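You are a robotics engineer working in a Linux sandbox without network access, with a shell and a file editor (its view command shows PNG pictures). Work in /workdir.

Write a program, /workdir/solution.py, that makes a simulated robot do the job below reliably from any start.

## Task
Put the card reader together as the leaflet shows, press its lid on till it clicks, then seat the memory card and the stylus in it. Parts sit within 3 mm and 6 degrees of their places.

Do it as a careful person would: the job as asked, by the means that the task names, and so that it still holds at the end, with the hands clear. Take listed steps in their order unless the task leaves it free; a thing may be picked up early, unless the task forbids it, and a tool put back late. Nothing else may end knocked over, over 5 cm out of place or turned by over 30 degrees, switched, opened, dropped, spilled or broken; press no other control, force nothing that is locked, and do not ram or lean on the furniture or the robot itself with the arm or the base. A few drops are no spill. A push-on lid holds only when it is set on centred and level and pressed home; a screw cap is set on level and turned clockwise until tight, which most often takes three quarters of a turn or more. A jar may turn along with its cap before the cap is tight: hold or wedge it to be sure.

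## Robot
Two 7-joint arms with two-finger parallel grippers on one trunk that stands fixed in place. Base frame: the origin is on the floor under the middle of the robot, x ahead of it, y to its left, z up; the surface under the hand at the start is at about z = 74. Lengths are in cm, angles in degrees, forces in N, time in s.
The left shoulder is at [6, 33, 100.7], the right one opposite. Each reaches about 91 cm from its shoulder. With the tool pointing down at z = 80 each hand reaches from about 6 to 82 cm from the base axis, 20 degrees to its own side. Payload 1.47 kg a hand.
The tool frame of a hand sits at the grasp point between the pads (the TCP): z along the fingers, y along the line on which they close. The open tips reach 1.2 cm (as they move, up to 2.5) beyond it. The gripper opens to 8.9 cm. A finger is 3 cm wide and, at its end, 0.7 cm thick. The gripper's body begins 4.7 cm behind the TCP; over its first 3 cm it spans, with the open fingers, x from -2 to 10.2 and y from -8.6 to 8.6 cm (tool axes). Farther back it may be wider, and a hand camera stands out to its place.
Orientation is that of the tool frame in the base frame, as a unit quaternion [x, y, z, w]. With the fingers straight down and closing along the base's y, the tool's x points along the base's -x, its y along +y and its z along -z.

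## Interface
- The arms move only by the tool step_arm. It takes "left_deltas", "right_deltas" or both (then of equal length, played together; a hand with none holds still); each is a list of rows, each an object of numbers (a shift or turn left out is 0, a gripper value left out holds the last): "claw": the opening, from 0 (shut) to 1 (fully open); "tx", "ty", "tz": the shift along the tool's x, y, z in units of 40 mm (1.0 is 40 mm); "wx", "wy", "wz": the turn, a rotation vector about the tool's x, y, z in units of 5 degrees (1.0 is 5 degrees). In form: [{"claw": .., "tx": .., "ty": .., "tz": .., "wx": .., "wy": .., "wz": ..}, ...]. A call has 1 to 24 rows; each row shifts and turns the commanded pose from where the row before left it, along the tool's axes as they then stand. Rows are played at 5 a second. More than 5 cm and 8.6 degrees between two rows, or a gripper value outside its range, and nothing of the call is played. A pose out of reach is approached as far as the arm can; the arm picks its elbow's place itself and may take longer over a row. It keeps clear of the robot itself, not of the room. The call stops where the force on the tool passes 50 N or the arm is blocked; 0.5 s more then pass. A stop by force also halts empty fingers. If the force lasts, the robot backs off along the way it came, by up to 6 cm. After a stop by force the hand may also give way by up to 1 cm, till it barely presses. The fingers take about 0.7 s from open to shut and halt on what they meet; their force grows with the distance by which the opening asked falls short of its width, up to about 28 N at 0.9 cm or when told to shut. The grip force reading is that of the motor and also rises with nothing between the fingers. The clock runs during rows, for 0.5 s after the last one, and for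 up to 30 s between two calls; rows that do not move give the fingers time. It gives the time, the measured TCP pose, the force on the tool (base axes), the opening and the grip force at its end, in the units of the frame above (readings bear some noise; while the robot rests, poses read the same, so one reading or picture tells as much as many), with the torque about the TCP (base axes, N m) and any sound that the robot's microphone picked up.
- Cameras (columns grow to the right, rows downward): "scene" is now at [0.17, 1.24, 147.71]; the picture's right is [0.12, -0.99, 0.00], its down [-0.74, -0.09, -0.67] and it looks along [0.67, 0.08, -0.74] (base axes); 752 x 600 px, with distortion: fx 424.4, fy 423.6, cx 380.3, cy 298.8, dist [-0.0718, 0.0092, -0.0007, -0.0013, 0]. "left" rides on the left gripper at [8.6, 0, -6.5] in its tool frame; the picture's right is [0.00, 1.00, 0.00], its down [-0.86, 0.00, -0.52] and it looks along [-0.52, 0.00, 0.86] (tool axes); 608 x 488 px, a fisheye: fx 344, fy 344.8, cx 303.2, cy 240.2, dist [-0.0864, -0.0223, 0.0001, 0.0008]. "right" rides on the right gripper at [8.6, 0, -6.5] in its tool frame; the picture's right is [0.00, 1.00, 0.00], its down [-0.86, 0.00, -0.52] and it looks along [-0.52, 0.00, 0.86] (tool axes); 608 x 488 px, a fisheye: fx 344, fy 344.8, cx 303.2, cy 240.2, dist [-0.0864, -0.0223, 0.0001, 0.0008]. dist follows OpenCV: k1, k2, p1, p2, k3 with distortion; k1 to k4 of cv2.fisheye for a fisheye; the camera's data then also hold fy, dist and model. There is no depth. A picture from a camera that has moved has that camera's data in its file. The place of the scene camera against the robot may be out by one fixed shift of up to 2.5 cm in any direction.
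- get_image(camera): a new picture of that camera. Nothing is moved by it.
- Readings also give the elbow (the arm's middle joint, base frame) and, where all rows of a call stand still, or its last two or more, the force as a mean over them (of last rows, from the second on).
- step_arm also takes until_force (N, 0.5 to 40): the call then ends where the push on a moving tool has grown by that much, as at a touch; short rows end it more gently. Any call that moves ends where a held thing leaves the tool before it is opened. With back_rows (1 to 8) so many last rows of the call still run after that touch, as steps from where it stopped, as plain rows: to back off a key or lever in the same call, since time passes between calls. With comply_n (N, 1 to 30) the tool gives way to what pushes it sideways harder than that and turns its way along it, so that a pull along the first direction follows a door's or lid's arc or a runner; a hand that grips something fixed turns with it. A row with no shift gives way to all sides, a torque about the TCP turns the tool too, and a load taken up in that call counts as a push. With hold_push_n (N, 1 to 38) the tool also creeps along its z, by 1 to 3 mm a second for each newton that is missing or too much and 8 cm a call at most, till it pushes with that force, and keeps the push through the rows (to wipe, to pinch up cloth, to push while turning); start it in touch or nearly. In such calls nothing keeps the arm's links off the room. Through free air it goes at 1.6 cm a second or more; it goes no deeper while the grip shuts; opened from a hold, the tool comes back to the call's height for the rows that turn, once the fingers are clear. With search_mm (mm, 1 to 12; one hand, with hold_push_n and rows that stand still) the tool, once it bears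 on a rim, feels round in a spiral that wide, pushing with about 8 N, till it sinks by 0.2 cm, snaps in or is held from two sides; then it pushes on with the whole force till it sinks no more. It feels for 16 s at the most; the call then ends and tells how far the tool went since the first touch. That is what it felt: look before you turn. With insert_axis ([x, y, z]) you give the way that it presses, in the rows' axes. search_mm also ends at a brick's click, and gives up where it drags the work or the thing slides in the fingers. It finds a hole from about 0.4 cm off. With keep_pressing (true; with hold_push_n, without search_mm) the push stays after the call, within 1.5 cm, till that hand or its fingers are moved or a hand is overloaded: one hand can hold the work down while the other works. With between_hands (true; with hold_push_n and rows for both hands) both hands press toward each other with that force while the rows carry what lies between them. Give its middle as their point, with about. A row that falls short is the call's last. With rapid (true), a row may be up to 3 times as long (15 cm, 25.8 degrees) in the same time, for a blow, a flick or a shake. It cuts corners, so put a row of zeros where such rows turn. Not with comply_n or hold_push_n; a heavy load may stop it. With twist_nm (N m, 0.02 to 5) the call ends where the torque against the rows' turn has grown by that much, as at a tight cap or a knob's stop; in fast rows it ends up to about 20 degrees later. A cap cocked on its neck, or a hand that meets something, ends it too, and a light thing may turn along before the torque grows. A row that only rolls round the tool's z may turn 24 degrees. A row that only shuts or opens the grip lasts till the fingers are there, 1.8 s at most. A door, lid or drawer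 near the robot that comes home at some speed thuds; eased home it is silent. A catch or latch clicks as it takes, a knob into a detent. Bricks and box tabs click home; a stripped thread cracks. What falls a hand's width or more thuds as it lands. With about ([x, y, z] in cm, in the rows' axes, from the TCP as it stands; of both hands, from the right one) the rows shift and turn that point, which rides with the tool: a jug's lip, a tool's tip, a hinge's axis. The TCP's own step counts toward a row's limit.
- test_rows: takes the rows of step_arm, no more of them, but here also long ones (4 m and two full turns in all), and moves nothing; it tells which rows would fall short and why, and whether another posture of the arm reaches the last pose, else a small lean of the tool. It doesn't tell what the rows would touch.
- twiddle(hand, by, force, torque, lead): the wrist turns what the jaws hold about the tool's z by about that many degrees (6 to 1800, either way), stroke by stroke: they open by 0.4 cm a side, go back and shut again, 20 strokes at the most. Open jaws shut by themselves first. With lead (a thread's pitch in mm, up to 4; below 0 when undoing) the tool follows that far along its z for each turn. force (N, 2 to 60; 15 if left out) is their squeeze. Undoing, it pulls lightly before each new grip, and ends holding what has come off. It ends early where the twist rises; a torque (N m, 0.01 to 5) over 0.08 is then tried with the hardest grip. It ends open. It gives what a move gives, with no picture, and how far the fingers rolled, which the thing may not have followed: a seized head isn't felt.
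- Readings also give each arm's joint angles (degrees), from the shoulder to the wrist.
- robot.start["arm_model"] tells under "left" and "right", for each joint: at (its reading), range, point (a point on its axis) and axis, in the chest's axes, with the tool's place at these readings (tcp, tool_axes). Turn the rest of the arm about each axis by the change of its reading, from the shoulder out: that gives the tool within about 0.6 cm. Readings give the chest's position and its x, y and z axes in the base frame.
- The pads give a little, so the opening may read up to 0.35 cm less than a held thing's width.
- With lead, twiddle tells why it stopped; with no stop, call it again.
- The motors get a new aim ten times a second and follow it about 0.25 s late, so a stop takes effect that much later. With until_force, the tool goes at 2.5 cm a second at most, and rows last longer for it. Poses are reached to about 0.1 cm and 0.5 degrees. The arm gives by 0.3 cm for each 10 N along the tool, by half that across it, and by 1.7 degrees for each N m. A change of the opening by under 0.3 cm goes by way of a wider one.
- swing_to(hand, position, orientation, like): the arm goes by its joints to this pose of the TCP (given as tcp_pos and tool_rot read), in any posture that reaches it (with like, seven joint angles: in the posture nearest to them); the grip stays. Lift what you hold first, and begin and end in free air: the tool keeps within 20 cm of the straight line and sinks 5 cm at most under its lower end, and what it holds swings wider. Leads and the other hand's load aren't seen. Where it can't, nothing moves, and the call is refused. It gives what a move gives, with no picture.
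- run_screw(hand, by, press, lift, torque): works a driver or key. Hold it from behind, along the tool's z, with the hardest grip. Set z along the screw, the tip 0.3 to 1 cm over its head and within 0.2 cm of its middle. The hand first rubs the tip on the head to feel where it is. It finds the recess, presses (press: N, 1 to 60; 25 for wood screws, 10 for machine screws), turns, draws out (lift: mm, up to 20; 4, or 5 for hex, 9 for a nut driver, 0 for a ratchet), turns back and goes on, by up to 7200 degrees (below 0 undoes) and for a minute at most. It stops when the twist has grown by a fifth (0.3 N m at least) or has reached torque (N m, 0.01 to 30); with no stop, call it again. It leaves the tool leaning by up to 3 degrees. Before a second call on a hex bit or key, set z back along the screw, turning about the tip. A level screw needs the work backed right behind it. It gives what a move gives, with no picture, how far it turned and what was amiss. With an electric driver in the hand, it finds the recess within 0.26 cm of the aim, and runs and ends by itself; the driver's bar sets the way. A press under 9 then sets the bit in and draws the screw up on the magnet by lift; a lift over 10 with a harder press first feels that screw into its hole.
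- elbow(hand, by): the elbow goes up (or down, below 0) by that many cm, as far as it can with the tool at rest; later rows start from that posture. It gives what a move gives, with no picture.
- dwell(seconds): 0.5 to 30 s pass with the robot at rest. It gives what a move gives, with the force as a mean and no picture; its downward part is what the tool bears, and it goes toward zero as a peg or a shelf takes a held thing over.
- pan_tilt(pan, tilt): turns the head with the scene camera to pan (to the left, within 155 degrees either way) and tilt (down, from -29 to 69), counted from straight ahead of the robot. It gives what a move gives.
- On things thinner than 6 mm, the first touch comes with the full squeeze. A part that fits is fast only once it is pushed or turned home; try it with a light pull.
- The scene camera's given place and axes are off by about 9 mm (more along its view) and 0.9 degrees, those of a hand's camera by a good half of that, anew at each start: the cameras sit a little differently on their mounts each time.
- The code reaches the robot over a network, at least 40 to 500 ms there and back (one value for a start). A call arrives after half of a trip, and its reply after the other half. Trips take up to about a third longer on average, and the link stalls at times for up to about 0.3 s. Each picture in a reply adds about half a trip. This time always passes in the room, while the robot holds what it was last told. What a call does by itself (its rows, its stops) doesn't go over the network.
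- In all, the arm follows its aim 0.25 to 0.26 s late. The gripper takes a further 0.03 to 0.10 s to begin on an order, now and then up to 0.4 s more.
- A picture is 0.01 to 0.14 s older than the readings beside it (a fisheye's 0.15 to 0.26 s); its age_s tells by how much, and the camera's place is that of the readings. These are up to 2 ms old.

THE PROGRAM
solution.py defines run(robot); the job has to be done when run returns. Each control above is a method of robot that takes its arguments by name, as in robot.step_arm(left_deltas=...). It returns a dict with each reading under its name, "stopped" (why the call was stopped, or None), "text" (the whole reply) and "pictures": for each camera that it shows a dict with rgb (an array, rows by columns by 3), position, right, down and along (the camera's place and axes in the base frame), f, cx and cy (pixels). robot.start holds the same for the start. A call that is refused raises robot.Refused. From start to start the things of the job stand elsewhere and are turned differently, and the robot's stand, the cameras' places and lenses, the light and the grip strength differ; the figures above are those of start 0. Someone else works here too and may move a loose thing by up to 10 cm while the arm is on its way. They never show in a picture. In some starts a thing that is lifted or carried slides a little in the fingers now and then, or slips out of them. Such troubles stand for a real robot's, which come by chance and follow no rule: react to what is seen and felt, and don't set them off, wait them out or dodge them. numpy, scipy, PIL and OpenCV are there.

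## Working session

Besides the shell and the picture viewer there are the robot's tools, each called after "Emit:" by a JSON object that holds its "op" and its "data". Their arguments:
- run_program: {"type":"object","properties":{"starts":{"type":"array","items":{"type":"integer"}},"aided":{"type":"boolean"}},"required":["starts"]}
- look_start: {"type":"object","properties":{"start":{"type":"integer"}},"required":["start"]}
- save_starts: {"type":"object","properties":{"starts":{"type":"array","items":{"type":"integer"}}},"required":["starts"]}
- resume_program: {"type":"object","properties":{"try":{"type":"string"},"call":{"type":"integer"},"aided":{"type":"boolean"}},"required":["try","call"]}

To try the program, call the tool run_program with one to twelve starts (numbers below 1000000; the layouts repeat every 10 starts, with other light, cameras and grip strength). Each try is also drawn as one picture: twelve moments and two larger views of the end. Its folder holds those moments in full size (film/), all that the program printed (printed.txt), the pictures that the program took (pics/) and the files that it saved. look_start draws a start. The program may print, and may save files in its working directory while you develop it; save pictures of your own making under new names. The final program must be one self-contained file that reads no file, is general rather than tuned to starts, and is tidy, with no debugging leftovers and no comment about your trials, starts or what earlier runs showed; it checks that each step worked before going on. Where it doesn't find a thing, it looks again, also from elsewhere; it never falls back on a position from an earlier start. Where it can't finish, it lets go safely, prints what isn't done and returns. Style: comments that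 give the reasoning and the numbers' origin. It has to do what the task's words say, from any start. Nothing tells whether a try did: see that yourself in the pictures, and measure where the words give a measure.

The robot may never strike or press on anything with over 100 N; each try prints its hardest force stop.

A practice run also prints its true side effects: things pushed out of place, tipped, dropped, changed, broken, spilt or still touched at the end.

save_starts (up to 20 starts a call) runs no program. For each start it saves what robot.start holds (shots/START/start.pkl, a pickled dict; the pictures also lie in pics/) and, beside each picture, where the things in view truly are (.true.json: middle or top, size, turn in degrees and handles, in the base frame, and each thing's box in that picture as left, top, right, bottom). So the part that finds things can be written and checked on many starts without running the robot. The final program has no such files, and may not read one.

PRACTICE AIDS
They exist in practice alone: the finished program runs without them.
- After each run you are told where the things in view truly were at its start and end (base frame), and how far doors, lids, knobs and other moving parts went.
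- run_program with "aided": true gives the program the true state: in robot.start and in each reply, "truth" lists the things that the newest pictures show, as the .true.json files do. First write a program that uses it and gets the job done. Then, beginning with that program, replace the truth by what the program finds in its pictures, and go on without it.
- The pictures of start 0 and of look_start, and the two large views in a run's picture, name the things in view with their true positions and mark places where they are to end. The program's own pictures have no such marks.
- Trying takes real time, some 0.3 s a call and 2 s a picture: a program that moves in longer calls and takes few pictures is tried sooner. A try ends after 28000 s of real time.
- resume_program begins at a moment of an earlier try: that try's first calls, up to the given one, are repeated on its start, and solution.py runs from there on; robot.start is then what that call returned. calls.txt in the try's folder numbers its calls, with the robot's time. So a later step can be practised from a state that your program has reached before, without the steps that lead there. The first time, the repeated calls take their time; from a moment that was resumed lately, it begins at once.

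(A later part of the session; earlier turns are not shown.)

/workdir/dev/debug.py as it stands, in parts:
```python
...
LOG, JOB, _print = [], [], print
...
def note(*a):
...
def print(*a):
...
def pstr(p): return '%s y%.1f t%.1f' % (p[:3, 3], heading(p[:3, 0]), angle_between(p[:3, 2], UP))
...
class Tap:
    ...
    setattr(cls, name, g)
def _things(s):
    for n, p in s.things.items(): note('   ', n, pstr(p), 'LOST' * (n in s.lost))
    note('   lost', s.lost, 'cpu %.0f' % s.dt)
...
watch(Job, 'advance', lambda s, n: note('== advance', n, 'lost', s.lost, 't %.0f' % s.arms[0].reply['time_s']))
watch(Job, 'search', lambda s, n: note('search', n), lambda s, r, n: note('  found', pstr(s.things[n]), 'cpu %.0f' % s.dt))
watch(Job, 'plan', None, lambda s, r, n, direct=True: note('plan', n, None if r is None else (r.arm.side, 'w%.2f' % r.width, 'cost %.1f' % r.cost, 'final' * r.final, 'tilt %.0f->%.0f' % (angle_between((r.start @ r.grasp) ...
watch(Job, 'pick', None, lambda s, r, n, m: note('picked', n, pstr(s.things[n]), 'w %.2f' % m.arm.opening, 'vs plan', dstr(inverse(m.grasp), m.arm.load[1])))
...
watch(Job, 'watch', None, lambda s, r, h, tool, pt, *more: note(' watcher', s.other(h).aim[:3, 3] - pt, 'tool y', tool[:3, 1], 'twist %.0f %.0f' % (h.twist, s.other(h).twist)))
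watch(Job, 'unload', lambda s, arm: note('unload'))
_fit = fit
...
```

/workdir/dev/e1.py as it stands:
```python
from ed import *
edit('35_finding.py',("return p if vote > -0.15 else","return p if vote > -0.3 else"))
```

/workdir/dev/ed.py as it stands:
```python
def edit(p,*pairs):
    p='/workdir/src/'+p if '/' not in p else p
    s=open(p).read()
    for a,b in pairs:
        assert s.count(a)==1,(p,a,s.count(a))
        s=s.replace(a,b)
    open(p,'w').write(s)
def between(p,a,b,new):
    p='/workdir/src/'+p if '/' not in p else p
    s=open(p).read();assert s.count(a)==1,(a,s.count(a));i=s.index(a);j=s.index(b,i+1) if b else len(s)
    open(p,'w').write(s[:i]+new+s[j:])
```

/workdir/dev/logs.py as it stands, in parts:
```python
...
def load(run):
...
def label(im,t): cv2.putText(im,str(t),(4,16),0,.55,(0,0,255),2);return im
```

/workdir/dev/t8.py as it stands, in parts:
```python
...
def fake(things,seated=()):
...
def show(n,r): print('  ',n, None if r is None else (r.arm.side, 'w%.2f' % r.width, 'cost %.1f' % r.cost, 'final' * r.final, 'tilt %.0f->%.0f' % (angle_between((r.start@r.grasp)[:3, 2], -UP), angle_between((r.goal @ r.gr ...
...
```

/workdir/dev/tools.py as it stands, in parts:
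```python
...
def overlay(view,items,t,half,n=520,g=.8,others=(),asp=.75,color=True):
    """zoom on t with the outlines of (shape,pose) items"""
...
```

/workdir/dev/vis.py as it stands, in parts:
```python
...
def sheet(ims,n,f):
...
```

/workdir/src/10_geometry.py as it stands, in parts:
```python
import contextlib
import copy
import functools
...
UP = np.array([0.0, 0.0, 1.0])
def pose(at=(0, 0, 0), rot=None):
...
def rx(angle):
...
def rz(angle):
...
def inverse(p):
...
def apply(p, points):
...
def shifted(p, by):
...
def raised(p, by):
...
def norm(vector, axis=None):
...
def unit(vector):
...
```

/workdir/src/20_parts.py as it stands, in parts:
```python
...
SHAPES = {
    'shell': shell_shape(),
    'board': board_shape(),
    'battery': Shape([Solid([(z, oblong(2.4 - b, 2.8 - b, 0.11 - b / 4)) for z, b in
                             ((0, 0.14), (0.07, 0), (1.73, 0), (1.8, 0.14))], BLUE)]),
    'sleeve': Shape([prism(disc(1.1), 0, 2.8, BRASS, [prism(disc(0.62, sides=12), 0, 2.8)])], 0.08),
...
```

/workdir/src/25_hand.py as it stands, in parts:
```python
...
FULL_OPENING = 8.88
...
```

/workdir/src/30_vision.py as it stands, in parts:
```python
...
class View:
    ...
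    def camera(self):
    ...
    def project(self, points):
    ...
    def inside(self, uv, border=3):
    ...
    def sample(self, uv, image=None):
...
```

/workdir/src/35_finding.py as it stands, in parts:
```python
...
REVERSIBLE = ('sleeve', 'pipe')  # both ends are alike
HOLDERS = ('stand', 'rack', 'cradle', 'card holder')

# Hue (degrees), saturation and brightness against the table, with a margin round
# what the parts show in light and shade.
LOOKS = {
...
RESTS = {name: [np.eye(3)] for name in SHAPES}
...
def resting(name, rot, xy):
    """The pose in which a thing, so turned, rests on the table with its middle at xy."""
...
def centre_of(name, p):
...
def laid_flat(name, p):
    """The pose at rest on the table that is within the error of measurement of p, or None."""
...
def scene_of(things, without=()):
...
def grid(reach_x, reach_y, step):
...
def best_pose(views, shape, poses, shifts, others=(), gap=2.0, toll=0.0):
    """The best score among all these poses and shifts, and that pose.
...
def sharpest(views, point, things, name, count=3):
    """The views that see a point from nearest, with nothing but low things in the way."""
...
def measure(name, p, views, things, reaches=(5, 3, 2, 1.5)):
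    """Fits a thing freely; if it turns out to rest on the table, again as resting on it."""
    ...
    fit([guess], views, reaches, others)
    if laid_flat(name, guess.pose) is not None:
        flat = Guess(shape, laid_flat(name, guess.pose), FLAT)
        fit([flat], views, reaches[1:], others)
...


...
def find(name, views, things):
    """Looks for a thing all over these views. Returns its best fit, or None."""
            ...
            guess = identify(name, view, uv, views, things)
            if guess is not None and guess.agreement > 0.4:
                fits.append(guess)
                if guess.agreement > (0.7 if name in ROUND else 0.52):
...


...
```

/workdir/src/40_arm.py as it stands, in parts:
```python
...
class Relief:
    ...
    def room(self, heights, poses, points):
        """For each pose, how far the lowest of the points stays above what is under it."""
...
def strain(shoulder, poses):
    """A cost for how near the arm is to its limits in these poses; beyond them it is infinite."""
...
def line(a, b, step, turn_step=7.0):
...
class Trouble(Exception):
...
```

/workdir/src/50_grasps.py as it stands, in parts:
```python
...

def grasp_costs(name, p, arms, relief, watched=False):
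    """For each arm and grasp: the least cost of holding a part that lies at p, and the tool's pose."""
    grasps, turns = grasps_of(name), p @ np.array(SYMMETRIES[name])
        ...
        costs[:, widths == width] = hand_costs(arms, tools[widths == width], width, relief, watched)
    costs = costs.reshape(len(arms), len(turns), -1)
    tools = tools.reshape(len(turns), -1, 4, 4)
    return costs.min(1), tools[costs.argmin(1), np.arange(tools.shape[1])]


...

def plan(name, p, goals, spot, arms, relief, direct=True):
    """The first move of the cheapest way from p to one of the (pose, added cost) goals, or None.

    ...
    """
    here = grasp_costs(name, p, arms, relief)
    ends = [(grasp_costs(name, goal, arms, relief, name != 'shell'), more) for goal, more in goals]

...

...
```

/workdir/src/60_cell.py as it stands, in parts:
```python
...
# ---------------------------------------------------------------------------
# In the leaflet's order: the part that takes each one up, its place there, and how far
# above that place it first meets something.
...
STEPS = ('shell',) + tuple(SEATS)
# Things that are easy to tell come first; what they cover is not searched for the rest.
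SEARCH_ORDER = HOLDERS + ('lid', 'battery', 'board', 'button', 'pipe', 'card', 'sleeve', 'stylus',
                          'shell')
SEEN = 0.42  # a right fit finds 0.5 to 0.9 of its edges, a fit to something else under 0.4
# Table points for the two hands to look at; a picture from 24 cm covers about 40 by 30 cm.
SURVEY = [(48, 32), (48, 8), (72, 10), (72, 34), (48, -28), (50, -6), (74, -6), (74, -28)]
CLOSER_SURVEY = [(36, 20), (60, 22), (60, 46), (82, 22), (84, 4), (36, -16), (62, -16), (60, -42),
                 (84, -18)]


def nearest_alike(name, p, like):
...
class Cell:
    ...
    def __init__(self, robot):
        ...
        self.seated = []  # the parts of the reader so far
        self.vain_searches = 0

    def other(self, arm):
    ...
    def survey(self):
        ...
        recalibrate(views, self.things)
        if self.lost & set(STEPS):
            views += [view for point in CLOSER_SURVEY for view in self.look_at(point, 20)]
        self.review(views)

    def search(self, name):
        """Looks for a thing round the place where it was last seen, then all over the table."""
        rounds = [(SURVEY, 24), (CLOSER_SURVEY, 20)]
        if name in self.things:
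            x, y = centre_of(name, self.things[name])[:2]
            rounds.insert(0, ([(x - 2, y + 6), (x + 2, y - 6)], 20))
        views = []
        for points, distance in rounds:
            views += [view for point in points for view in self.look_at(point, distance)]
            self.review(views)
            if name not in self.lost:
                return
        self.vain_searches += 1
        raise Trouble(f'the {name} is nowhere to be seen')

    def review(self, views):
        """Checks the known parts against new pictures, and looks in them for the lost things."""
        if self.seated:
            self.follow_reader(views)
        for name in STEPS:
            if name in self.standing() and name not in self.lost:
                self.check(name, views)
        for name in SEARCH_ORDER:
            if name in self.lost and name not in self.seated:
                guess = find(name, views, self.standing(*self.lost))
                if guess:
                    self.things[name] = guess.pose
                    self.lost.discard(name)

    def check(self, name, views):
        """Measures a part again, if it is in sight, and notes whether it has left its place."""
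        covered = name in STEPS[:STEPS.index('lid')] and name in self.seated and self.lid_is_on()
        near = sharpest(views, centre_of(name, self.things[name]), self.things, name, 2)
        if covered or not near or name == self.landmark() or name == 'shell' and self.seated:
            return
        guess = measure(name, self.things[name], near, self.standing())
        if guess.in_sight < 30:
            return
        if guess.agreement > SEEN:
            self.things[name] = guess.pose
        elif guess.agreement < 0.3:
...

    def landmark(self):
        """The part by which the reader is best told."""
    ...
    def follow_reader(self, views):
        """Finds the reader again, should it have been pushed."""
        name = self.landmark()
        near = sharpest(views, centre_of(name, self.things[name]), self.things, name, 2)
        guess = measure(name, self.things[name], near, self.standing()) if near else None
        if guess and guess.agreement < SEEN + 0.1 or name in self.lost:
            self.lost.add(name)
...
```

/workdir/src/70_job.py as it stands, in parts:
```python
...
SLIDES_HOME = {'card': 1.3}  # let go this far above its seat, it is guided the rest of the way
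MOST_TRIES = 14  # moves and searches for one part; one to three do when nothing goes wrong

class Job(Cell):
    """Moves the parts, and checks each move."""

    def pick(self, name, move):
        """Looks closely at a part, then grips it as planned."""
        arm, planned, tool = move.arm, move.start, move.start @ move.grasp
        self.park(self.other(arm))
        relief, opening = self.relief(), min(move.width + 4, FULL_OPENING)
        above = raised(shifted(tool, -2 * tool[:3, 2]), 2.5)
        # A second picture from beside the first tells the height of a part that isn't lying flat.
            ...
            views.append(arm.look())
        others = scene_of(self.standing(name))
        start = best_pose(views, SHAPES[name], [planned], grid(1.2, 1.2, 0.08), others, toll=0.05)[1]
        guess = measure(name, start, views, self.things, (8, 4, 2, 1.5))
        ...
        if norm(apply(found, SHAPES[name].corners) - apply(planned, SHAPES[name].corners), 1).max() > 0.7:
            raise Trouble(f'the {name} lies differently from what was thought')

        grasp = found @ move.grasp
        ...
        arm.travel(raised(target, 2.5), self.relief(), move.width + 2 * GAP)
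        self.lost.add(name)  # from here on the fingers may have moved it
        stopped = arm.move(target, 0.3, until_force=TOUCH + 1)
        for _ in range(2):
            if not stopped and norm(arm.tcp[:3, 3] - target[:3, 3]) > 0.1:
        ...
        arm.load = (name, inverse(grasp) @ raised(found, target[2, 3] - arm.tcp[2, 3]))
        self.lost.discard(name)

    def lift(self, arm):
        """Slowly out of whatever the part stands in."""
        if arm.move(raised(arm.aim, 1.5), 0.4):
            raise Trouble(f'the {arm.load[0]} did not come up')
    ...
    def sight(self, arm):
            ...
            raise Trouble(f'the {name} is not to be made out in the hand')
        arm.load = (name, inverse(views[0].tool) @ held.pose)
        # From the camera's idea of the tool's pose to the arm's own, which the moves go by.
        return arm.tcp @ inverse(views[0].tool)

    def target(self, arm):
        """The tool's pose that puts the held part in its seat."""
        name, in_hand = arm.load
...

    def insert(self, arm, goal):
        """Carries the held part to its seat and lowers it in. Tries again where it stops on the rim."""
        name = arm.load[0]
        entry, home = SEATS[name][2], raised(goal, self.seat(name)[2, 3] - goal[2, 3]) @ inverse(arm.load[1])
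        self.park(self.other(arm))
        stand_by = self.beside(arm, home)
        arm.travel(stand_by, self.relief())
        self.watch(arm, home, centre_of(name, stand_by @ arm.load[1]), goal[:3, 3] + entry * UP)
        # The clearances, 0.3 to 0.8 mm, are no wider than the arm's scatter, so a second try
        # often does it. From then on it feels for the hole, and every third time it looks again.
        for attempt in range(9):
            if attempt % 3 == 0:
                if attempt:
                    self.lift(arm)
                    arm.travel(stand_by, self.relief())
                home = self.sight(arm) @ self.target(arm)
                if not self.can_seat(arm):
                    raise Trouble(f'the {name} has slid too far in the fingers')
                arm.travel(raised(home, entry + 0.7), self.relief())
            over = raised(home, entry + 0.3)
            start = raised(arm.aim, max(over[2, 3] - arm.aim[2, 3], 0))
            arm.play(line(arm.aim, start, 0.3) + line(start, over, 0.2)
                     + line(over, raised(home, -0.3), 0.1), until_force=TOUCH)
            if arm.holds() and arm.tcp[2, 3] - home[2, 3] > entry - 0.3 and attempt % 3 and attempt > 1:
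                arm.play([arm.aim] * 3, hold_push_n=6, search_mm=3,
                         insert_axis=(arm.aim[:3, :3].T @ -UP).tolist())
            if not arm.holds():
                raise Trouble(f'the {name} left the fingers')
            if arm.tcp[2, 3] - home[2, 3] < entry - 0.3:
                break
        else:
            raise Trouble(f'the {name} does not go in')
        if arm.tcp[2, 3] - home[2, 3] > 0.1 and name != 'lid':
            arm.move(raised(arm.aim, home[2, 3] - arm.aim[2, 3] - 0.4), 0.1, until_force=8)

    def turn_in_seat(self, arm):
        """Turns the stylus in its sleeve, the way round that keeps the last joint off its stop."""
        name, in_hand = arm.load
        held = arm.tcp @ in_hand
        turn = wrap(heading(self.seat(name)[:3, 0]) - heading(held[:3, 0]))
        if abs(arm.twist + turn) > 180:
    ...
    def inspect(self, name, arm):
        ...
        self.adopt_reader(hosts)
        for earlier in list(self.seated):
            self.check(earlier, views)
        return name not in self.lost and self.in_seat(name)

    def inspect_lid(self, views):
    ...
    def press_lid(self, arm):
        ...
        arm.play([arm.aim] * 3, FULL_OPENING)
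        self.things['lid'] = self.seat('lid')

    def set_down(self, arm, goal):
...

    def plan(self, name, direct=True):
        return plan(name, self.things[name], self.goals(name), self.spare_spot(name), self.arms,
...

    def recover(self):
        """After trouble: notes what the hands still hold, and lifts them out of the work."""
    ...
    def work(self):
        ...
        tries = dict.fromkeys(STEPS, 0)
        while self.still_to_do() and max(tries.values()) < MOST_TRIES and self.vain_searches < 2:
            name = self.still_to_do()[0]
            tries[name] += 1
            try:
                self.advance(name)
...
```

View /tmp/a.png

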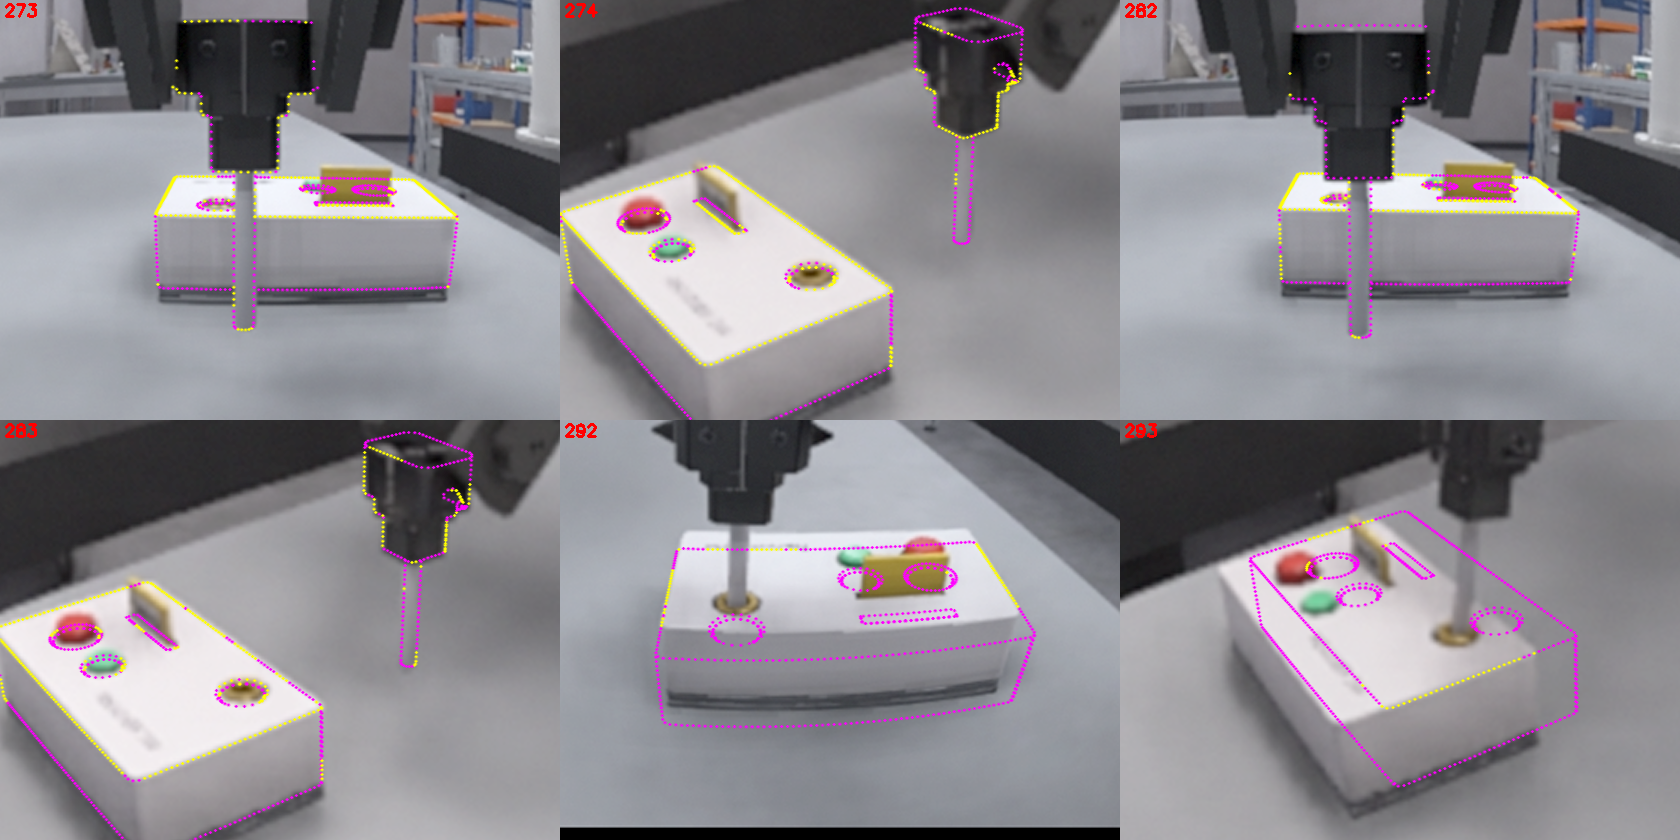

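```bash
cd /workdir; cat > dev/stats.py <<'E'
import sys,glob,re
for pat in sys.argv[1:]:
  for d in sorted(glob.glob(f'/workdir/runs/{pat}*')):
    try: L=open(d+'/notes.txt').read().split('\n')
    except OSError: continue
    out=[];cur=None;s=''
    for l in L:
        m=re.search(r'fit sight (\w+)',l)
        if m:
            if cur!=m[1]:
                if cur: out.append(cur+':'+s+'?')
                cur=m[1];s=''
            s+='S'
        elif cur and "stop {'until_force': 3" in l: s+='t'
        elif cur and "stop {'until_force': 8" in l: s+='p'
        elif cur and 'search_mm' in l: s+='@'
        elif cur and 'inserted at' in l:
            if s not in('St','S'): out.append(cur+':'+s)
            cur=None
        elif '!!' in l and 'put together' not in l:
            if cur: out.append(cur+':'+s+'?');cur=None
            t=l.split('!!')[1].strip();out.append('['+(t.split(':')[0]+' DROP' if 'left the' in t else t[:60])+']')
        elif re.search(r'inspect \w+ False',l): out.append('<'+l.split('] ')[1][8:60]+'>')
    print(d.split('/')[-1],' '.join(out))
E
python dev/stats.py 011 014
```

```text
011_start0 button:Stp
011_start3 [shell: the shell lies differently from what was thought]
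011_start7 [shell: the fingers met something on their way to the shell] [board: the board is not where it was] [battery: the fingers missed the battery] sleeve:Stt button:Stttp
014_start1 [stylus DROP]
014_start2 [shell DROP] [board: the board is not where it was] sleeve:Sttt@ button:Stp stylus:Sttt@Stt@p [stylus: the reader is not where it was]
014_start4 [shell: the fingers missed the shell] board:Sttt pipe:Sttt card:Stp stylus:Stt
014_start5 [board: the fingers missed the board] board:Sttt@S? [board: the reader is not where it was] battery:Sttt@S? [battery: the reader is not where it was] battery:Sttt@S? [battery: the reader is not where it was] battery:Sttt@S? [battery: the reader is not where it was] battery:Sttt@S? [battery: the reader is not where it was] battery:Sttt@S? [battery: the reader is not where it was] [Not in place: battery, sleeve, button, pipe, lid, card, styl]
014_start6 board:Stt [button: the button is not where it was] button:Stp [lid DROP] [lid DROP]
014_start8 board:Stt [pipe: the fingers met something on their way to the pipe] card:Stt <card False [  0.14   0.08   2.55 179.39> card:Stp
```

```bash
cd /workdir; grep -E '^\[(2[4-9][0-9]|30[0-2])\]' runs/014_start8/notes.txt | cut -c1-200 | grep -A40 'advance card' | head -50; python - <<'E'
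import sys; sys.path.insert(0,'dev')
from logs import *
V,C=load('014_start8')
for n in sorted(V):
    if n>235 and n<305:
        v=V[n];t=v.truth.get('card');print(n,v.side,v.load and v.load[0],pstr(v.things['card']),t and (t['centre'],t['yaw'],t.get('tilt')))
E
```

```text
[251] == advance card lost set() t 664
[251] plan card ('right', 'w0.21', 'cost 7.0', 'final', 'tilt 32->30', 'goal [42.46 -0.7  74.92] y-1.6 t0.0') cpu 2
[260] picked card [71.89 -8.2  74.41] y89.3 t9.0 w 0.19 vs plan mm[-0.  -0.1 -0.4] deg[ 0.  0. -0.]
[261]  beside [-6.63  0.23 -4.5 ] cpu 0.3
[265]  watcher [ 3.99 14.2  11.78] tool y [-0.03 -1.   -0.  ] twist -113 66
[267]   fit sight card 0.81/142 lid 0.80/989
[267]  sight held mm[-3.  -0.  -0.1] deg[ 0.  5. -0.] reader mm[1.2 0.1 0. ] deg[-0.  -0.   0.1] home [42.6  -0.65 80.25]
[269]    stop {'until_force': 3.0} [42.55 -0.86 82.33] F [-0.2, 0.6, 0.6] w 0.19 stopped in row 8 (right hand): touch
[271]    stop {'until_force': 3.0} [42.63 -0.57 80.31] F [0.2, -0.2, -0.7] w 0.19 stopped in row 4 (right hand): touch
[271]  inserted at [42.63 -0.57 80.31]
[276]   fit inspect card 0.87/240 lid 0.82/787
[276] inspect card False [  0.14   0.08   2.55 179.39] lost set() seated ['shell', 'board', 'battery', 'sleeve', 'button', 'pipe', 'lid']
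[276] == advance card lost set() t 726
[276] plan card ('left', 'w0.21', 'cost 4.7', 'final', 'tilt 3->0', 'goal [42.56 -0.59 74.9 ] y-1.8 t0.0') cpu 2
[278]     swing_to right [-28.2, -3.1, -0.6, 119.6, 0.0, 63.2, -86.8]
[287] picked card [42.57 -0.52 74.97] y179.1 t1.0 w 0.19 vs plan mm[-0.  -0.  -0.2] deg[-0.  0. -0.]
[288]  beside [-7.    0.22 -0.6 ] cpu 0.2
[292]  watcher [  3.49 -14.18  11.64] tool y [-0.03 -1.    0.  ] twist 54 -65
[294]   fit sight card 0.91/157 lid 0.82/818
[294]  sight held mm[-1.6  0.1  0.3] deg[0. 0. 0.] reader mm[-0.9  1.4  0. ] deg[ 0.   0.  -0.6] home [43.57 -0.56 79.57]
[296]    stop {'until_force': 3.0} [43.68 -0.54 80.77] F [-0.4, -0.6, -1.0] w 0.19 stopped in row 19 (left hand): touch
[297]    stop {'until_force': 8} [43.57 -0.56 79.6 ] F [-0.6, -0.2, -0.5] w 0.19 stopped in row 16 (left hand): touch
[297]  inserted at [43.57 -0.56 79.6 ]
[302]   fit inspect card 0.92/267 lid 0.83/921
[302] inspect card True [ 0.07 -0.    0.64  0.6 ] lost set() seated ['shell', 'board', 'battery', 'sleeve', 'button', 'pipe', 'lid']
[302] == advance stylus lost set() t 822
[302] plan stylus ('left', 'w2.75', 'cost 10.3', 'final', 'tilt 52->30', 'goal [47.05 -0.34 74.26] y-2.7 t0.0') cpu 8
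250 right None [71.919 -8.42  74.39 ] yaw 90.51 tilt 7.80 ([72.2, -8.5, 76.0], -90.0, 8)
251 left None [71.919 -8.42  74.39 ] yaw 90.51 tilt 7.80 ([72.2, -8.5, 76.0], -90.0, 8)
254 right None [71.919 -8.42  74.39 ] yaw 90.51 tilt 7.80 ([72.2, -8.5, 76.0], -90.0, 8)
256 right None [71.919 -8.42  74.39 ] yaw 90.51 tilt 7.80 ([72.2, -8.5, 76.0], -90.0, 8)
266 right card [71.888 -8.2   74.406] yaw 89.34 tilt 8.99 ([34.4, -0.9, 77.3], 179.0, 5)
267 left None [71.888 -8.2   74.406] yaw 89.34 tilt 8.99 ([34.4, -0.9, 77.3], 179.0, 5)
275 right None [42.605 -0.567 74.969] yaw -1.54 tilt 0.15 ([42.6, -0.5, 76.6], 179.0, 0)
276 left None [42.605 -0.567 74.969] yaw -1.54 tilt 0.15 ([42.6, -0.5, 76.6], 179.0, 0)
281 left None [42.58  -0.395 74.984] yaw 178.78 tilt 2.55 ([42.6, -0.5, 76.6], 179.0, 0)
283 left None [42.58  -0.395 74.984] yaw 178.78 tilt 2.55 ([42.6, -0.5, 76.6], 179.0, 0)
293 left card [42.573 -0.523 74.971] yaw 179.14 tilt 1.02 ([35.4, -0.6, 77.2], -2.0, 1)
294 right None [42.573 -0.523 74.971] yaw 179.14 tilt 1.02 ([35.4, -0.6, 77.2], -2.0, 1)
301 left None [42.616 -0.542 74.961] yaw -2.13 tilt 0.34 ([42.7, -0.5, 76.6], -2.0, 0)
302 right None [42.616 -0.542 74.961] yaw -2.13 tilt 0.34 ([42.7, -0.5, 76.6], -2.0, 0)
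```

```bash
cd /workdir; python - <<'E'
import sys; sys.path.insert(0,'dev')
from logs import *
V,C=load('014_start8');ims=[];last=None
for n in sorted(V):
    v=V[n]
    if n<258:
        p=v.things.get('card',V[250].things['card'])
        if 'card' in v.things and (last is None or np.abs(p-last).max()>.05): print(n,pstr(p));last=p
        if v.inside(v.project(centre_of('card',p)),10) and norm(v.camera[:3,3]-p[:3,3])<32 and (n<30 or n>250):
            label_ = apply(p, grid(0.8, 0.4, 0.2) @ rx(90).T + [0, 0, 2.5]);uv=v.project(label_)
            print('   ',n,'facing %.2f'%(unit(label_.mean(0) - v.camera[:3, 3]) @ p[:3, 1]),'yellow %.2f'%np.median(v.sample(uv[None], v.tones)[..., 2]))
            ims.append(label(overlay(v,[(SHAPES['card'],p)],centre_of('card',p),4,n=420,g=.7),n))
sheet(ims,4,'/tmp/a.png')
E
```

```text
    20 facing -0.06 yellow 0.36
25 [71.787 -8.335 74.66 ] yaw -90.09 tilt 3.15
153 [71.919 -8.42  74.39 ] yaw 90.51 tilt 7.80
    254 facing -0.01 yellow 0.53
    256 facing 0.02 yellow 0.66
```

View /tmp/a.png

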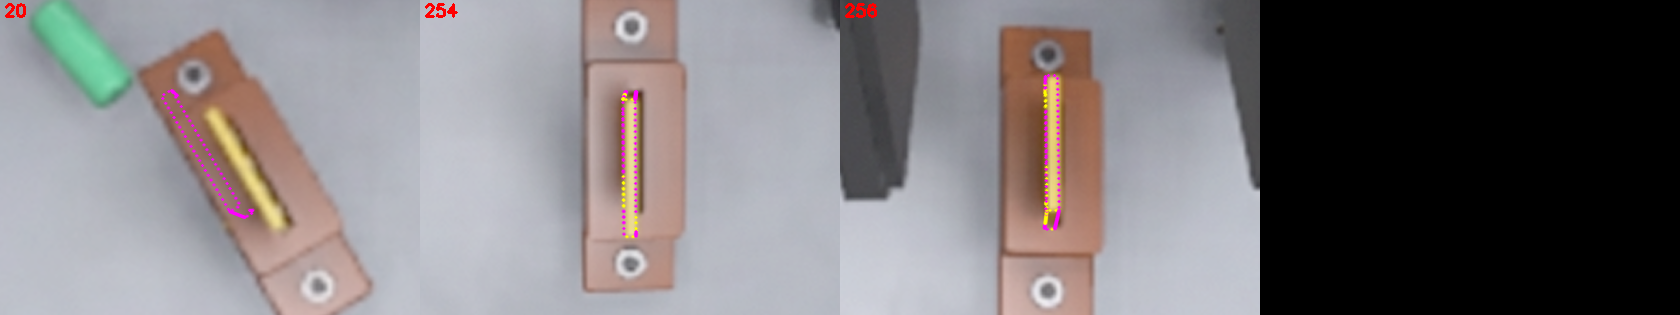

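```bash
cd /workdir/dev; cp -r ../src /tmp/src_014; python - <<'E'
from ed import *
edit('10_geometry.py',("import contextlib\n","import collections\nimport contextlib\n"))
edit('35_finding.py',
("""            if guess is not None and guess.agreement > 0.4:
""","""            if guess is not None and guess.agreement > GLIMPSED:
"""),
("""HOLDERS = ('stand', 'rack', 'cradle', 'card holder')
""","""HOLDERS = ('stand', 'rack', 'cradle', 'card holder')
# A right fit finds 0.5 to 0.9 of its edges, down to 0.3 under glare; a wrong one 0.1 to 0.35.
SEEN, GLIMPSED = 0.42, 0.3
"""))
edit('60_cell.py',
("SEEN = 0.42  # a right fit finds 0.5 to 0.9 of its edges, a fit to something else under 0.4\n",""),
("        self.vain_searches = 0\n","        self.vain_searches = collections.Counter()\n"),
("""        if self.lost & set(STEPS):
            views += [view for point in CLOSER_SURVEY for view in self.look_at(point, 20)]
""",""))
between('60_cell.py',"    def search(self, name):","    def landmark(self):",'''    def search(self, name):
        """Looks for a thing where it was last seen or glimpsed, then all over the table."""
        views = []
        for points, distance in (([], 0), (SURVEY, 24), (CLOSER_SURVEY, 20)):
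            if points:
                views += [view for point in points for view in self.look_at(point, distance)]
                self.review(views)
            if name in self.lost and name in self.things:
                middle = centre_of(name, self.things[name])[:2]
                close = [view for aside in AROUND for view in self.look_at(middle + aside, 20)]
                self.review(close)
                views += close
            if name not in self.lost:
                return
        self.vain_searches[name] += 1
        if name not in self.seated:
            self.things.pop(name, None)
        raise Trouble(f'the {name} is nowhere to be seen')

    def review(self, views):
        """Looks in new pictures for the lost things, and checks the known parts against them."""
        lost = set(self.lost)
        self.find_again(lost, views)  # first, since one of them may now hide a known part
        if self.seated:
            self.follow_reader(views)
        for name in STEPS:
            if name in self.standing(*lost):
                self.check(name, views)
        self.find_again(self.lost - lost, views)

    def find_again(self, names, views):
        for name in SEARCH_ORDER:
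            if name in names and name not in self.seated:
                guess = find(name, views, self.standing(*self.lost))
                if guess and guess.agreement > SEEN:
                    self.lost.discard(name)
                if guess and (name in STEPS or name not in self.lost):
                    self.things[name] = guess.pose  # of a part, even a glimpse tells where to look

    def check(self, name, views):
        """Measures a part again, if it is in sight, and notes whether it has left its place."""
        near = sharpest(views, centre_of(name, self.things[name]), self.things, name, 2)
        if not near or self.covered(name) or name in self.seated and name in ('shell', self.landmark()):
            return
        guess = measure(name, self.things[name], near, self.standing())
        if guess.in_sight < 30:
            return
        if guess.agreement > SEEN:
            self.things[name] = guess.pose
        elif guess.agreement < GLIMPSED:
            self.lost.add(name)
        if name in self.seated and (name in self.lost or not self.in_seat(name, slack=2)):
            self.seated.remove(name)

    def covered(self, name):
        """Whether this is a part of the reader with the lid over it, even if askew."""
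        return (name in self.seated and STEPS.index(name) < STEPS.index('lid')
                and 'lid' in self.standing(*self.lost - {*self.seated}) and self.misfit('lid')[0] < 6.5)

''')
edit('60_cell.py',
("""                 (84, -18)]
""","""                 (84, -18)]
AROUND = [(3, 6), (-7, 0), (3, -6)]  # seen from three sides, a thing seldom glares in more than one
"""),
("""        name = self.landmark()
        near = sharpest""","""        name = self.landmark()
        if self.covered(name):
            return self.lost.discard(name)
        near = sharpest"""),
("""        if guess:
            self.move_reader(name, guess.pose)
            self.lost.discard(name)
""","""        if guess and guess.agreement > SEEN:
            self.move_reader(name, guess.pose)
            self.lost.discard(name)
        return None
"""))

# ---- planning: shun grasps that failed
edit('50_grasps.py',
("def grasp_costs(name, p, arms, relief, watched=False):\n    \"\"\"For each arm and grasp: the least cost of holding a part that lies at p, and the tool's pose.\"\"\"",
 "def grasp_costs(name, p, arms, relief, watched=False, failed=()):\n    \"\"\"For each arm and grasp: the least cost of holding a part that lies at p, and the tool's pose.\n\n    failed: tool poses in which a grasp has gone wrong; those like them cost more.\n    \"\"\""),
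("""    costs = costs.reshape(len(arms), len(turns), -1)
""","""    for tool in failed:
        costs += 3 * np.exp(-norm((tools - tool)[:, :3] * [1, 1, 1, 0.5], (1, 2)) ** 2)
    costs = costs.reshape(len(arms), len(turns), -1)
"""),
("def plan(name, p, goals, spot, arms, relief, direct=True):","def plan(name, p, goals, spot, arms, relief, failed, direct=True):"),
("    here = grasp_costs(name, p, arms, relief)\n","    here = grasp_costs(name, p, arms, relief, failed=failed)\n    if not np.isfinite(here[0]).any():\n        return None\n"))

edit('70_job.py',
("MOST_TRIES = 14 ","MOST_TRIES = 20 "),
('''    """Moves the parts, and checks each move."""

''','''    """Moves the parts, and checks each move."""

    def __init__(self, robot):
        super().__init__(robot)
        self.failed = []  # poses of the tool in which a grasp has gone wrong
        self.pressed = False  # whether the lid has been pressed since it was last picked up

'''))
between('70_job.py',"    def pick(self, name, move):","        others = scene_of(self.standing(name))\n        start = best_pose(views, SHAPES[name], [planned]",'''    def close_views(self, arm, tool, opening):
        """Pictures from over a grasp and from two sides of it, for a part's height and its marks."""
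        above = raised(shifted(tool, -2 * tool[:3, 2]), 2.5)
        relief, views = self.relief(), []
        for sides in ([(6, 0, 0), (-6, 0, 0)], [(0, 6, 0), (0, -6, 0)], [(0, 0, 0)]):
            spots = np.array([raised(above @ pose(by), up) for up in (0, 2, 4, 7, 10) for by in sides])
            cost = strain(arm.shoulder, spots) + norm(spots[:, :3, 3] - above[:3, 3], 1)
            cost[relief.room(relief.wide, spots, arm.points(opening)) < 1] = np.inf
            if np.isfinite(cost.min()) or len(sides) == 1:
                arm.travel(spots[cost.argmin()], relief, opening)
                views.append(arm.look())
        return views

    def pick(self, name, move):
        """Looks closely at a part, then grips it as planned."""
        arm, planned = move.arm, move.start
        self.park(self.other(arm))
        self.failed.append(planned @ move.grasp)  # until it has worked
        views = self.close_views(arm, planned @ move.grasp, min(move.width + 4, FULL_OPENING))
''')
edit('70_job.py',
("""            raise Trouble(f'the {name} lies differently from what was thought')
""","""            self.failed.pop()
            raise Trouble(f'the {name} lies differently from what was thought')
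"""),
("""        self.lost.add(name)  # from here on the fingers may have moved it
""","""        self.lost.add(name)  # from here on the fingers may have moved it
        self.seated = [part for part in self.seated if part != name]
"""),
("""        self.lost.discard(name)

    def lift""","""        self.lost.discard(name)
        self.failed.pop()
        self.pressed &= name != 'lid'

    def lift"""),
("""        arm.load = (name, inverse(views[0].tool) @ held.pose)
        # From the camera's""","""        arm.load = (name, inverse(views[0].tool) @ held.pose)
        if name == 'lid':  # once it has snapped on, nothing under it can be put right
            self.check_reader(views, [(held.shape, held.pose)])
            if self.still_to_do()[0] != name:
                raise Trouble(f'the {self.still_to_do()[0]} has left its seat')
        # From the camera's"""),
("""        for earlier in list(self.seated):
            self.check(earlier, views)
        return name not in self.lost and self.in_seat(name)
""","""        self.check_reader(views)
        return name not in self.lost and self.in_seat(name)

    def check_reader(self, views, in_hand=()):
        for view in views:
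            view.hand = view.hand + list(in_hand)
        for name in list(self.seated):
            self.check(name, views)
"""),
("        self.things['lid'] = self.seat('lid')\n","        self.things['lid'], self.pressed = self.seat('lid'), True\n"))
between('70_job.py',"    def insert(self, arm, goal):","    def turn_in_seat",'''    def insert(self, arm, goal):
        """Carries the held part to its seat and lowers it in. Looks again if it doesn't go in."""
        name = arm.load[0]
        entry = SEATS[name][2]
        home = raised(goal, self.seat(name)[2, 3] - goal[2, 3]) @ inverse(arm.load[1])
        self.park(self.other(arm))
        stand_by = self.beside(arm, home)
        arm.travel(stand_by, self.relief())
        self.watch(arm, home, centre_of(name, stand_by @ arm.load[1]), goal[:3, 3] + entry * UP)
        for doubt in (0.08, 0.15):
            home = self.sight(arm) @ self.target(arm)
            if not self.can_seat(arm):
                raise Trouble(f'the {name} has slid too far in the fingers')
            arm.travel(raised(home, entry + 0.7), self.relief())
            if self.feel_in(arm, home, entry, doubt):
                break
            self.lift(arm)
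            arm.travel(stand_by, self.relief())
        else:
            self.lost.add(self.landmark())  # a close look may show what is in the way
            raise Trouble(f'the {name} does not go in')
        if arm.tcp[2, 3] - home[2, 3] > 0.1 and name != 'lid':
            arm.move(raised(arm.aim, home[2, 3] - arm.aim[2, 3] - 0.4), 0.1, until_force=8)

    @staticmethod
    def feel_in(arm, home, entry, doubt):
        """Lowers the part till it touches; while that is on the rim, tries the next likeliest spot.

        The clearances, 0.3 to 0.8 mm, are no wider than the cameras' doubt and the arm's
        scatter. Sliding on the rim under load would drag the reader, so it lifts each time.
        """
        spots = grid(0.4, 0.4, 0.02)
        chance = np.exp(-0.5 * (norm(spots, 1) / doubt) ** 2)
        for _ in range(8):
            aim = shifted(home, spots[chance.argmax()])
            over = raised(aim, entry + 0.3)
            start = raised(arm.aim, max(over[2, 3] - arm.aim[2, 3], 0))
            arm.play(line(arm.aim, start, 0.3) + line(start, over, 0.2)
                     + line(over, raised(aim, -0.3), 0.1), until_force=TOUCH)
            if not arm.holds():
                raise Trouble(f'the {arm.load[0]} left the fingers')
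            off = (arm.tcp - home)[:3, 3]
            if off[2] < entry - 0.3:
                return True
            chance *= 1 - 0.8 * np.exp(-0.5 * (norm((spots - off)[:, :2], 1) / 0.06) ** 2)
        return False

''')
between('70_job.py',"    def plan(self, name, direct=True):","    def recover(self):",'''    def plan(self, name, direct=True, without=()):
        return plan(name, self.things[name], self.goals(name), self.spare_spot(name), self.arms,
                    self.relief(name, *without), self.failed, direct)

    def neighbours(self, name, within):
        """The parts that lie this near to a part, seen from above; the nearest first."""
        def points(part):
            return apply(self.things[part], SHAPES[part].points[::4])[:, :2]

        outline = cv2.convexHull(points(name).astype(np.float32))
        gaps = {part: min(-cv2.pointPolygonTest(outline, tuple(q), True) for q in points(part))
                for part in SEATS if part in self.things and part != name}
        return sorted((part for part in gaps if gaps[part] < within), key=gaps.get)

    def removable(self, name):
        """Loose, or seated with nothing in it or over it."""
        hosts = [SEATS[part][0] for part in self.seated[1:]]
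        return name not in self.seated or name not in hosts + ['lid'] and not self.covered(name)

    def put_aside(self, name, move):
        self.pick(name, move)
        self.lift(move.arm)
        self.set_down(move.arm, move.goal)

    def make_room(self, name, direct):
        """Takes away the part that keeps the fingers from a part or from its seat."""
        near = dict.fromkeys(self.neighbours(name, 6) + self.neighbours('shell', 4) * direct)
        near = sorted((part for part in near if part != name and self.removable(part)),
                      key=lambda part: part in self.seated)
        # One that alone makes the difference, or else the first of several that do.
        for parts in [[part] for part in near] + [near] * (len(near) > 1):
            if self.plan(name, direct, parts):
                for part in parts:
                    move = self.plan(part, direct=False)
                    if move:
                        return self.put_aside(part, move)
        self.lost.add(name)  # a closer look may show one
        raise Trouble(f'there is no way to get hold of the {name}')

    def finish(self, name, arm):
        """With a part let go of at its seat: presses it home if it is the lid, and checks it."""
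        if name == 'lid':
            self.press_lid(arm)
        # Short of its catches the lid stands 1 to 2 mm high.
        if self.inspect(name, arm) and (name != 'lid' or arm.clicks or self.misfit(name)[1] < 0.05):
            self.seated.append(name)

    def deliver(self, arm, goal):
        """Takes a held part to its seat."""
        name, arm.clicks = arm.load[0], 0
        if self.only_turned(name):
            self.turn_in_seat(arm)
            self.watch(arm, arm.aim, centre_of(name, self.things[name]))
        else:
            self.insert(arm, goal)
        self.release(arm)
        self.finish(name, arm)

    def carry_out(self, name, move):
        if name == 'shell' or not move.final:
            self.put_aside(name, move)
            if move.final and name not in self.lost:
                self.seated.append(name)
            return
        turning = self.only_turned(name)
        self.pick(name, move)
        if not turning:
            self.lift(move.arm)
        self.deliver(move.arm, move.goal)

    def advance(self, name):
        """Makes the next move toward getting a part into its place."""
        # Any lost part may be in the way; one that has been sought in vain waits till its turn.
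        for part in (self.landmark(), name, *(part for part in STEPS if not self.vain_searches[part])):
            if part in self.lost:
                return self.search(part)
        for arm in self.arms:
            if arm.load and arm.load[0] == name != 'shell' and self.can_seat(arm):
                return self.deliver(arm, self.target(arm) @ arm.load[1])
            if arm.load:
                return self.unload(arm)
        # A part that slipped out over its seat may have dropped right into it.
        if name == 'lid' and not self.pressed and self.in_seat(name, slack=1.5):
            arm = min(self.arms, key=lambda arm: -arm.sign * self.things[name][1, 3])
            arm.clicks = 0
            self.park(self.other(arm))
            return self.finish(name, arm)
        if name not in ('shell', 'lid') and self.in_seat(name):
            return self.seated.append(name)
        strays = [part for part in self.neighbours('shell', 0.1) if part not in self.seated + [name]]
        name = (strays + [name])[0]
        move = self.plan(name, direct=not strays)
        return self.carry_out(name, move) if move else self.make_room(name, not strays)

''')
edit('70_job.py',("""        while self.still_to_do() and max(tries.values()) < MOST_TRIES and self.vain_searches < 2:
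            name = self.still_to_do()[0]
            tries[name] += 1
""","""        while self.still_to_do():
            name = self.still_to_do()[0]
            tries[name] += 1
            if tries[name] > MOST_TRIES or max(self.vain_searches.values(), default=0) > 1:
                return
"""))
E
sed -n '/def press_lid/,/def set_down/p' ../src/70_job.py
```

```text
    def press_lid(self, arm):
        """Presses on the lid with the tips of both fingers, one over each long wall, till it clicks."""
        opening = 3.6  # the light pipe passes between the tips
        top = self.things['lid'] @ pose([0, 0, 2.4 + tip_depth(opening)])
        tools = np.array([pose(top[:3, 3], attitude(heading(top[:3, 0]) + a)) for a in (0, 180)])
        tool = tools[(strain(arm.shoulder, tools) + norm(tools - arm.aim, (1, 2))).argmin()]
        self.watch(arm, tool, self.things['lid'][:3, 3] + UP)
        arm.travel(raised(tool, 1.0), self.relief(), opening)
        arm.move(raised(tool, -1.0), 0.1, until_force=TOUCH)
        for force in (22, 36):  # the catches take between 10 and 20 N
            if not arm.clicks:
                arm.play([arm.aim] * 12, hold_push_n=force)
        # The fingers spread under the load, and a call ends where they spring back.
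        for _ in range(3):
            if not arm.move(raised(tool, 4), 0.4):
                break
        arm.play([arm.aim] * 3, FULL_OPENING)
        self.things['lid'], self.pressed = self.seat('lid'), True

    def set_down(self, arm, goal):
```

```bash
cd /workdir/dev; python - <<'E'
from ed import *
edit('35_finding.py',("""    if laid_flat(name, guess.pose) is not None:
        flat = Guess""","""    in_shell = name in SEATS and 'shell' in things and (
        np.abs(apply(inverse(things['shell']), guess.centre)[:2]) < [4.5, 2.5]).all()
    if not in_shell and laid_flat(name, guess.pose) is not None:
        flat = Guess"""))
s=open('../src/60_cell.py').read()
i=s.index("# In the leaflet's order");j=s.index("# Things that are easy")
blk=s[i:j];open('../src/60_cell.py','w').write(s[:i]+s[j:])
open('../src/20_parts.py','a').write('\n'+blk)
edit('/workdir/dev/debug.py',
("lambda s, r, n, direct=True: note('plan', n,","lambda s, r, n, direct=True, without=(): note('plan', n, without or '',"),
("def _things(s):","def truth(s, n):\n    t = next((t for k, t in s.robot.truth.items() if n in k), None)\n    return t and 'TRUE %s y%s t%s' % (t['centre'], t['yaw'], t.get('tilt'))\ndef _things(s):"),
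("note('  found', pstr(s.things[n]), 'cpu %.0f' % s.dt)","note('  found', pstr(s.things[n]), centre_of(n, s.things[n]), truth(s, n), 'cpu %.0f' % s.dt)"),
("    for n, p in s.things.items(): note('   ', n, pstr(p), 'LOST' * (n in s.lost))","    note('things', '; '.join('%s %s' % (n, pstr(p)) for n, p in s.things.items() if n in STEPS))"),
("watch(Job, 'unload',","watch(Job, 'make_room', lambda s, n, d: note('make room', n, d))\nwatch(Job, 'unload',"))
E
cat > inject.py <<'E'

# ---- development only: lets go of a carried part, to practise the recovery
import os
_getattr = Tap.__getattr__
def _inject(s, k):
    f = _getattr(s, k)
    if 'todo' not in s.__dict__:
        s.rng = np.random.default_rng(int(abs(s.start['left_tcp_pos'][0] * 1e4 + s.start['right_tcp_pos'][1] * 100)) + SEED)
        s.todo = {n: c for n, c in DROPS.items() if s.rng.random() < CHANCE}; s.due = None; s.now = 0.0; s.had = None
    def call(**kw):
        arm = next((a for a in JOB[0].arms if a.load), None) if JOB and hasattr(JOB[0], 'arms') else None
        if arm is None: s.due = s.had = None
        elif s.had is None:
            s.had = arm.load[0]
            if s.todo.get(s.had): s.due = s.now + s.rng.uniform(*WINDOW)
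        key = arm and arm.side + '_deltas'
        if s.due is not None and k == 'step_arm' and s.due < s.now + 0.2 * len(next(v for a, v in kw.items() if a.endswith('deltas'))) + 0.5:
            wide = min((arm.width + 0.6) / FULL_OPENING, 1)
            rows = kw.get(key, [])
            cut = int(np.clip((s.due - s.now) / 0.2, 0, len(rows)))
            rows = rows[:cut] + [dict(r, claw=wide) for r in (rows[cut:] + [{}] * 3)[:3]]
            opt = {a: b for a, b in kw.items() if a == 'until_force'}
            for i in range(0, len(rows), 24): r = f(**{key: rows[i:i + 24]}, **opt)
            f(**{key: [dict(claw=wide)] * 3})
            r = dict(f(**{key: [dict(claw=0.0)] * 5}))
            note('!! INJECTED', s.had, 'at', np.array(r[arm.side + '_tcp_pos']), 'from reader', np.array(r[arm.side + '_tcp_pos']) - JOB[0].things['shell'][:3, 3], 'w', r[arm.side + '_grip_width'])
            s.todo[s.had] -= 1; s.due = None
            if key not in kw: r = dict(f(**{next(a for a in kw if a.endswith('deltas')): [{}]}))
            r['stopped'] = 'injected: the held thing left the tool'
        else: r = f(**kw)
        s.now = r.get('time_s', s.now)
        return r
    return call
Tap.__getattr__ = _inject
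E
cat > cfg.py <<'E'
SEED, CHANCE, WINDOW = 1, 0.6, (2, 9)
DROPS = dict.fromkeys(STEPS, 1)
E
cd ..; dev/build.sh dev/debug.py dev/inject.py dev/cfg.py
cat > dev/t27.py <<'E'
from t8 import *
# flat card, battery on its side etc.
rng=np.random.default_rng(0)
th=pickle.load(open('dev/things7.pkl','rb'));j=fake(th);j.failed=[]
j.things['shell']=pose([46,0,74]);j.seated=['shell']
for n in STEPS[1:7]: j.things[n]=j.seat(n);j.seated.append(n)
for k in range(8):
    j.things['card']=resting('card',rz(rng.uniform(0,360))@RESTS['card'][k%2],[rng.uniform(38,60),rng.choice([-1,1])*rng.uniform(8,20)]);print(pstr(j.things['card']))
    for i in range(4):
        t0=time.time();m=j.plan('card');show('card',m)
        if m is None or m.final: break
        j.things['card']=m.goal
    if m: print('      goal z',m.goal[2,3]-j.seat('card')[2,3],'pinch',m.pinch,time.time()-t0)
E
OMP_NUM_THREADS=1 python dev/t27.py | cut -c1-150
```

```text
[42.722 -7.155 74.105] yaw -130.69 tilt 90.00
   card ('right', 'w2.40', 'cost 15.1', 'final', 'tilt 65->25', 'grasp', array([-0.  , -2.48,  4.46]), 'tool x,y at goal', array([-0. , -0.9]), array(
      goal z 1.2999999999999972 pinch True 2.6634111404418945
[ 59.556 -14.66   74.11 ] yaw -67.22 tilt 90.00
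   card ('left', 'w2.40', 'cost 13.5', 'final', 'tilt 65->25', 'grasp', array([-0.  ,  2.48,  4.46]), 'tool x,y at goal', array([-0. ,  0.9]), array([
      goal z 0.0 pinch True 1.46586275100708
[48.373 17.996 74.105] yaw -97.38 tilt 90.00
   card ('right', 'w2.40', 'cost 24.1', '', 'tilt 0->0', 'grasp', array([-0.  , -2.57,  1.6 ]), 'tool x,y at goal', array([ 1., -0.]), array([-0., -1.
   card ('right', 'w2.40', 'cost 14.9', 'final', 'tilt 65->25', 'grasp', array([-0.  , -2.48,  4.46]), 'tool x,y at goal', array([-0. , -0.9]), array(
      goal z 1.2999999999999972 pinch True 1.7570273876190186
[56.835 10.003 74.11 ] yaw 0.99 tilt 90.00
   card ('left', 'w2.40', 'cost 14.7', 'final', 'tilt 45->45', 'grasp', array([-0.  ,  2.9 ,  3.52]), 'tool x,y at goal', array([-0. ,  0.7]), array([
      goal z 1.2999999999999972 pinch True 1.7070212364196777
[ 40.277 -14.294  74.105] yaw -97.32 tilt 90.00
   card ('left', 'w2.40', 'cost 24.3', '', 'tilt 0->0', 'grasp', array([-0.  , -2.57,  1.6 ]), 'tool x,y at goal', array([ 0.5, -0.9]), array([-0.9, -
   card ('right', 'w2.40', 'cost 15.1', 'final', 'tilt 65->25', 'grasp', array([-0.  , -2.48,  4.46]), 'tool x,y at goal', array([-0. , -0.9]), array(
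      goal z 1.2999999999999972 pinch True 1.7641453742980957
[45.777  7.848 74.11 ] yaw 107.90 tilt 90.00
   card ('left', 'w2.40', 'cost 14.5', 'final', 'tilt 65->25', 'grasp', array([-0.  ,  2.48,  4.46]), 'tool x,y at goal', array([-0. ,  0.9]), array([
      goal z 0.0 pinch True 1.894277572631836
[53.88  14.248 74.105] yaw 44.74 tilt 90.00
   card ('right', 'w2.40', 'cost 24.1', '', 'tilt 0->0', 'grasp', array([-0.  , -2.57,  1.6 ]), 'tool x,y at goal', array([ 1., -0.]), array([-0., -1.
   card ('right', 'w2.40', 'cost 14.9', 'final', 'tilt 65->25', 'grasp', array([-0.  , -2.48,  4.46]), 'tool x,y at goal', array([-0. , -0.9]), array(
      goal z 1.2999999999999972 pinch True 1.7832603454589844
[58.871 18.579 74.11 ] yaw 138.12 tilt 90.00
   card ('left', 'w2.40', 'cost 14.6', 'final', 'tilt 45->45', 'grasp', array([-0.  ,  2.9 ,  3.52]), 'tool x,y at goal', array([-0. ,  0.7]), array([
      goal z 1.2999999999999972 pinch True 1.6919679641723633
```

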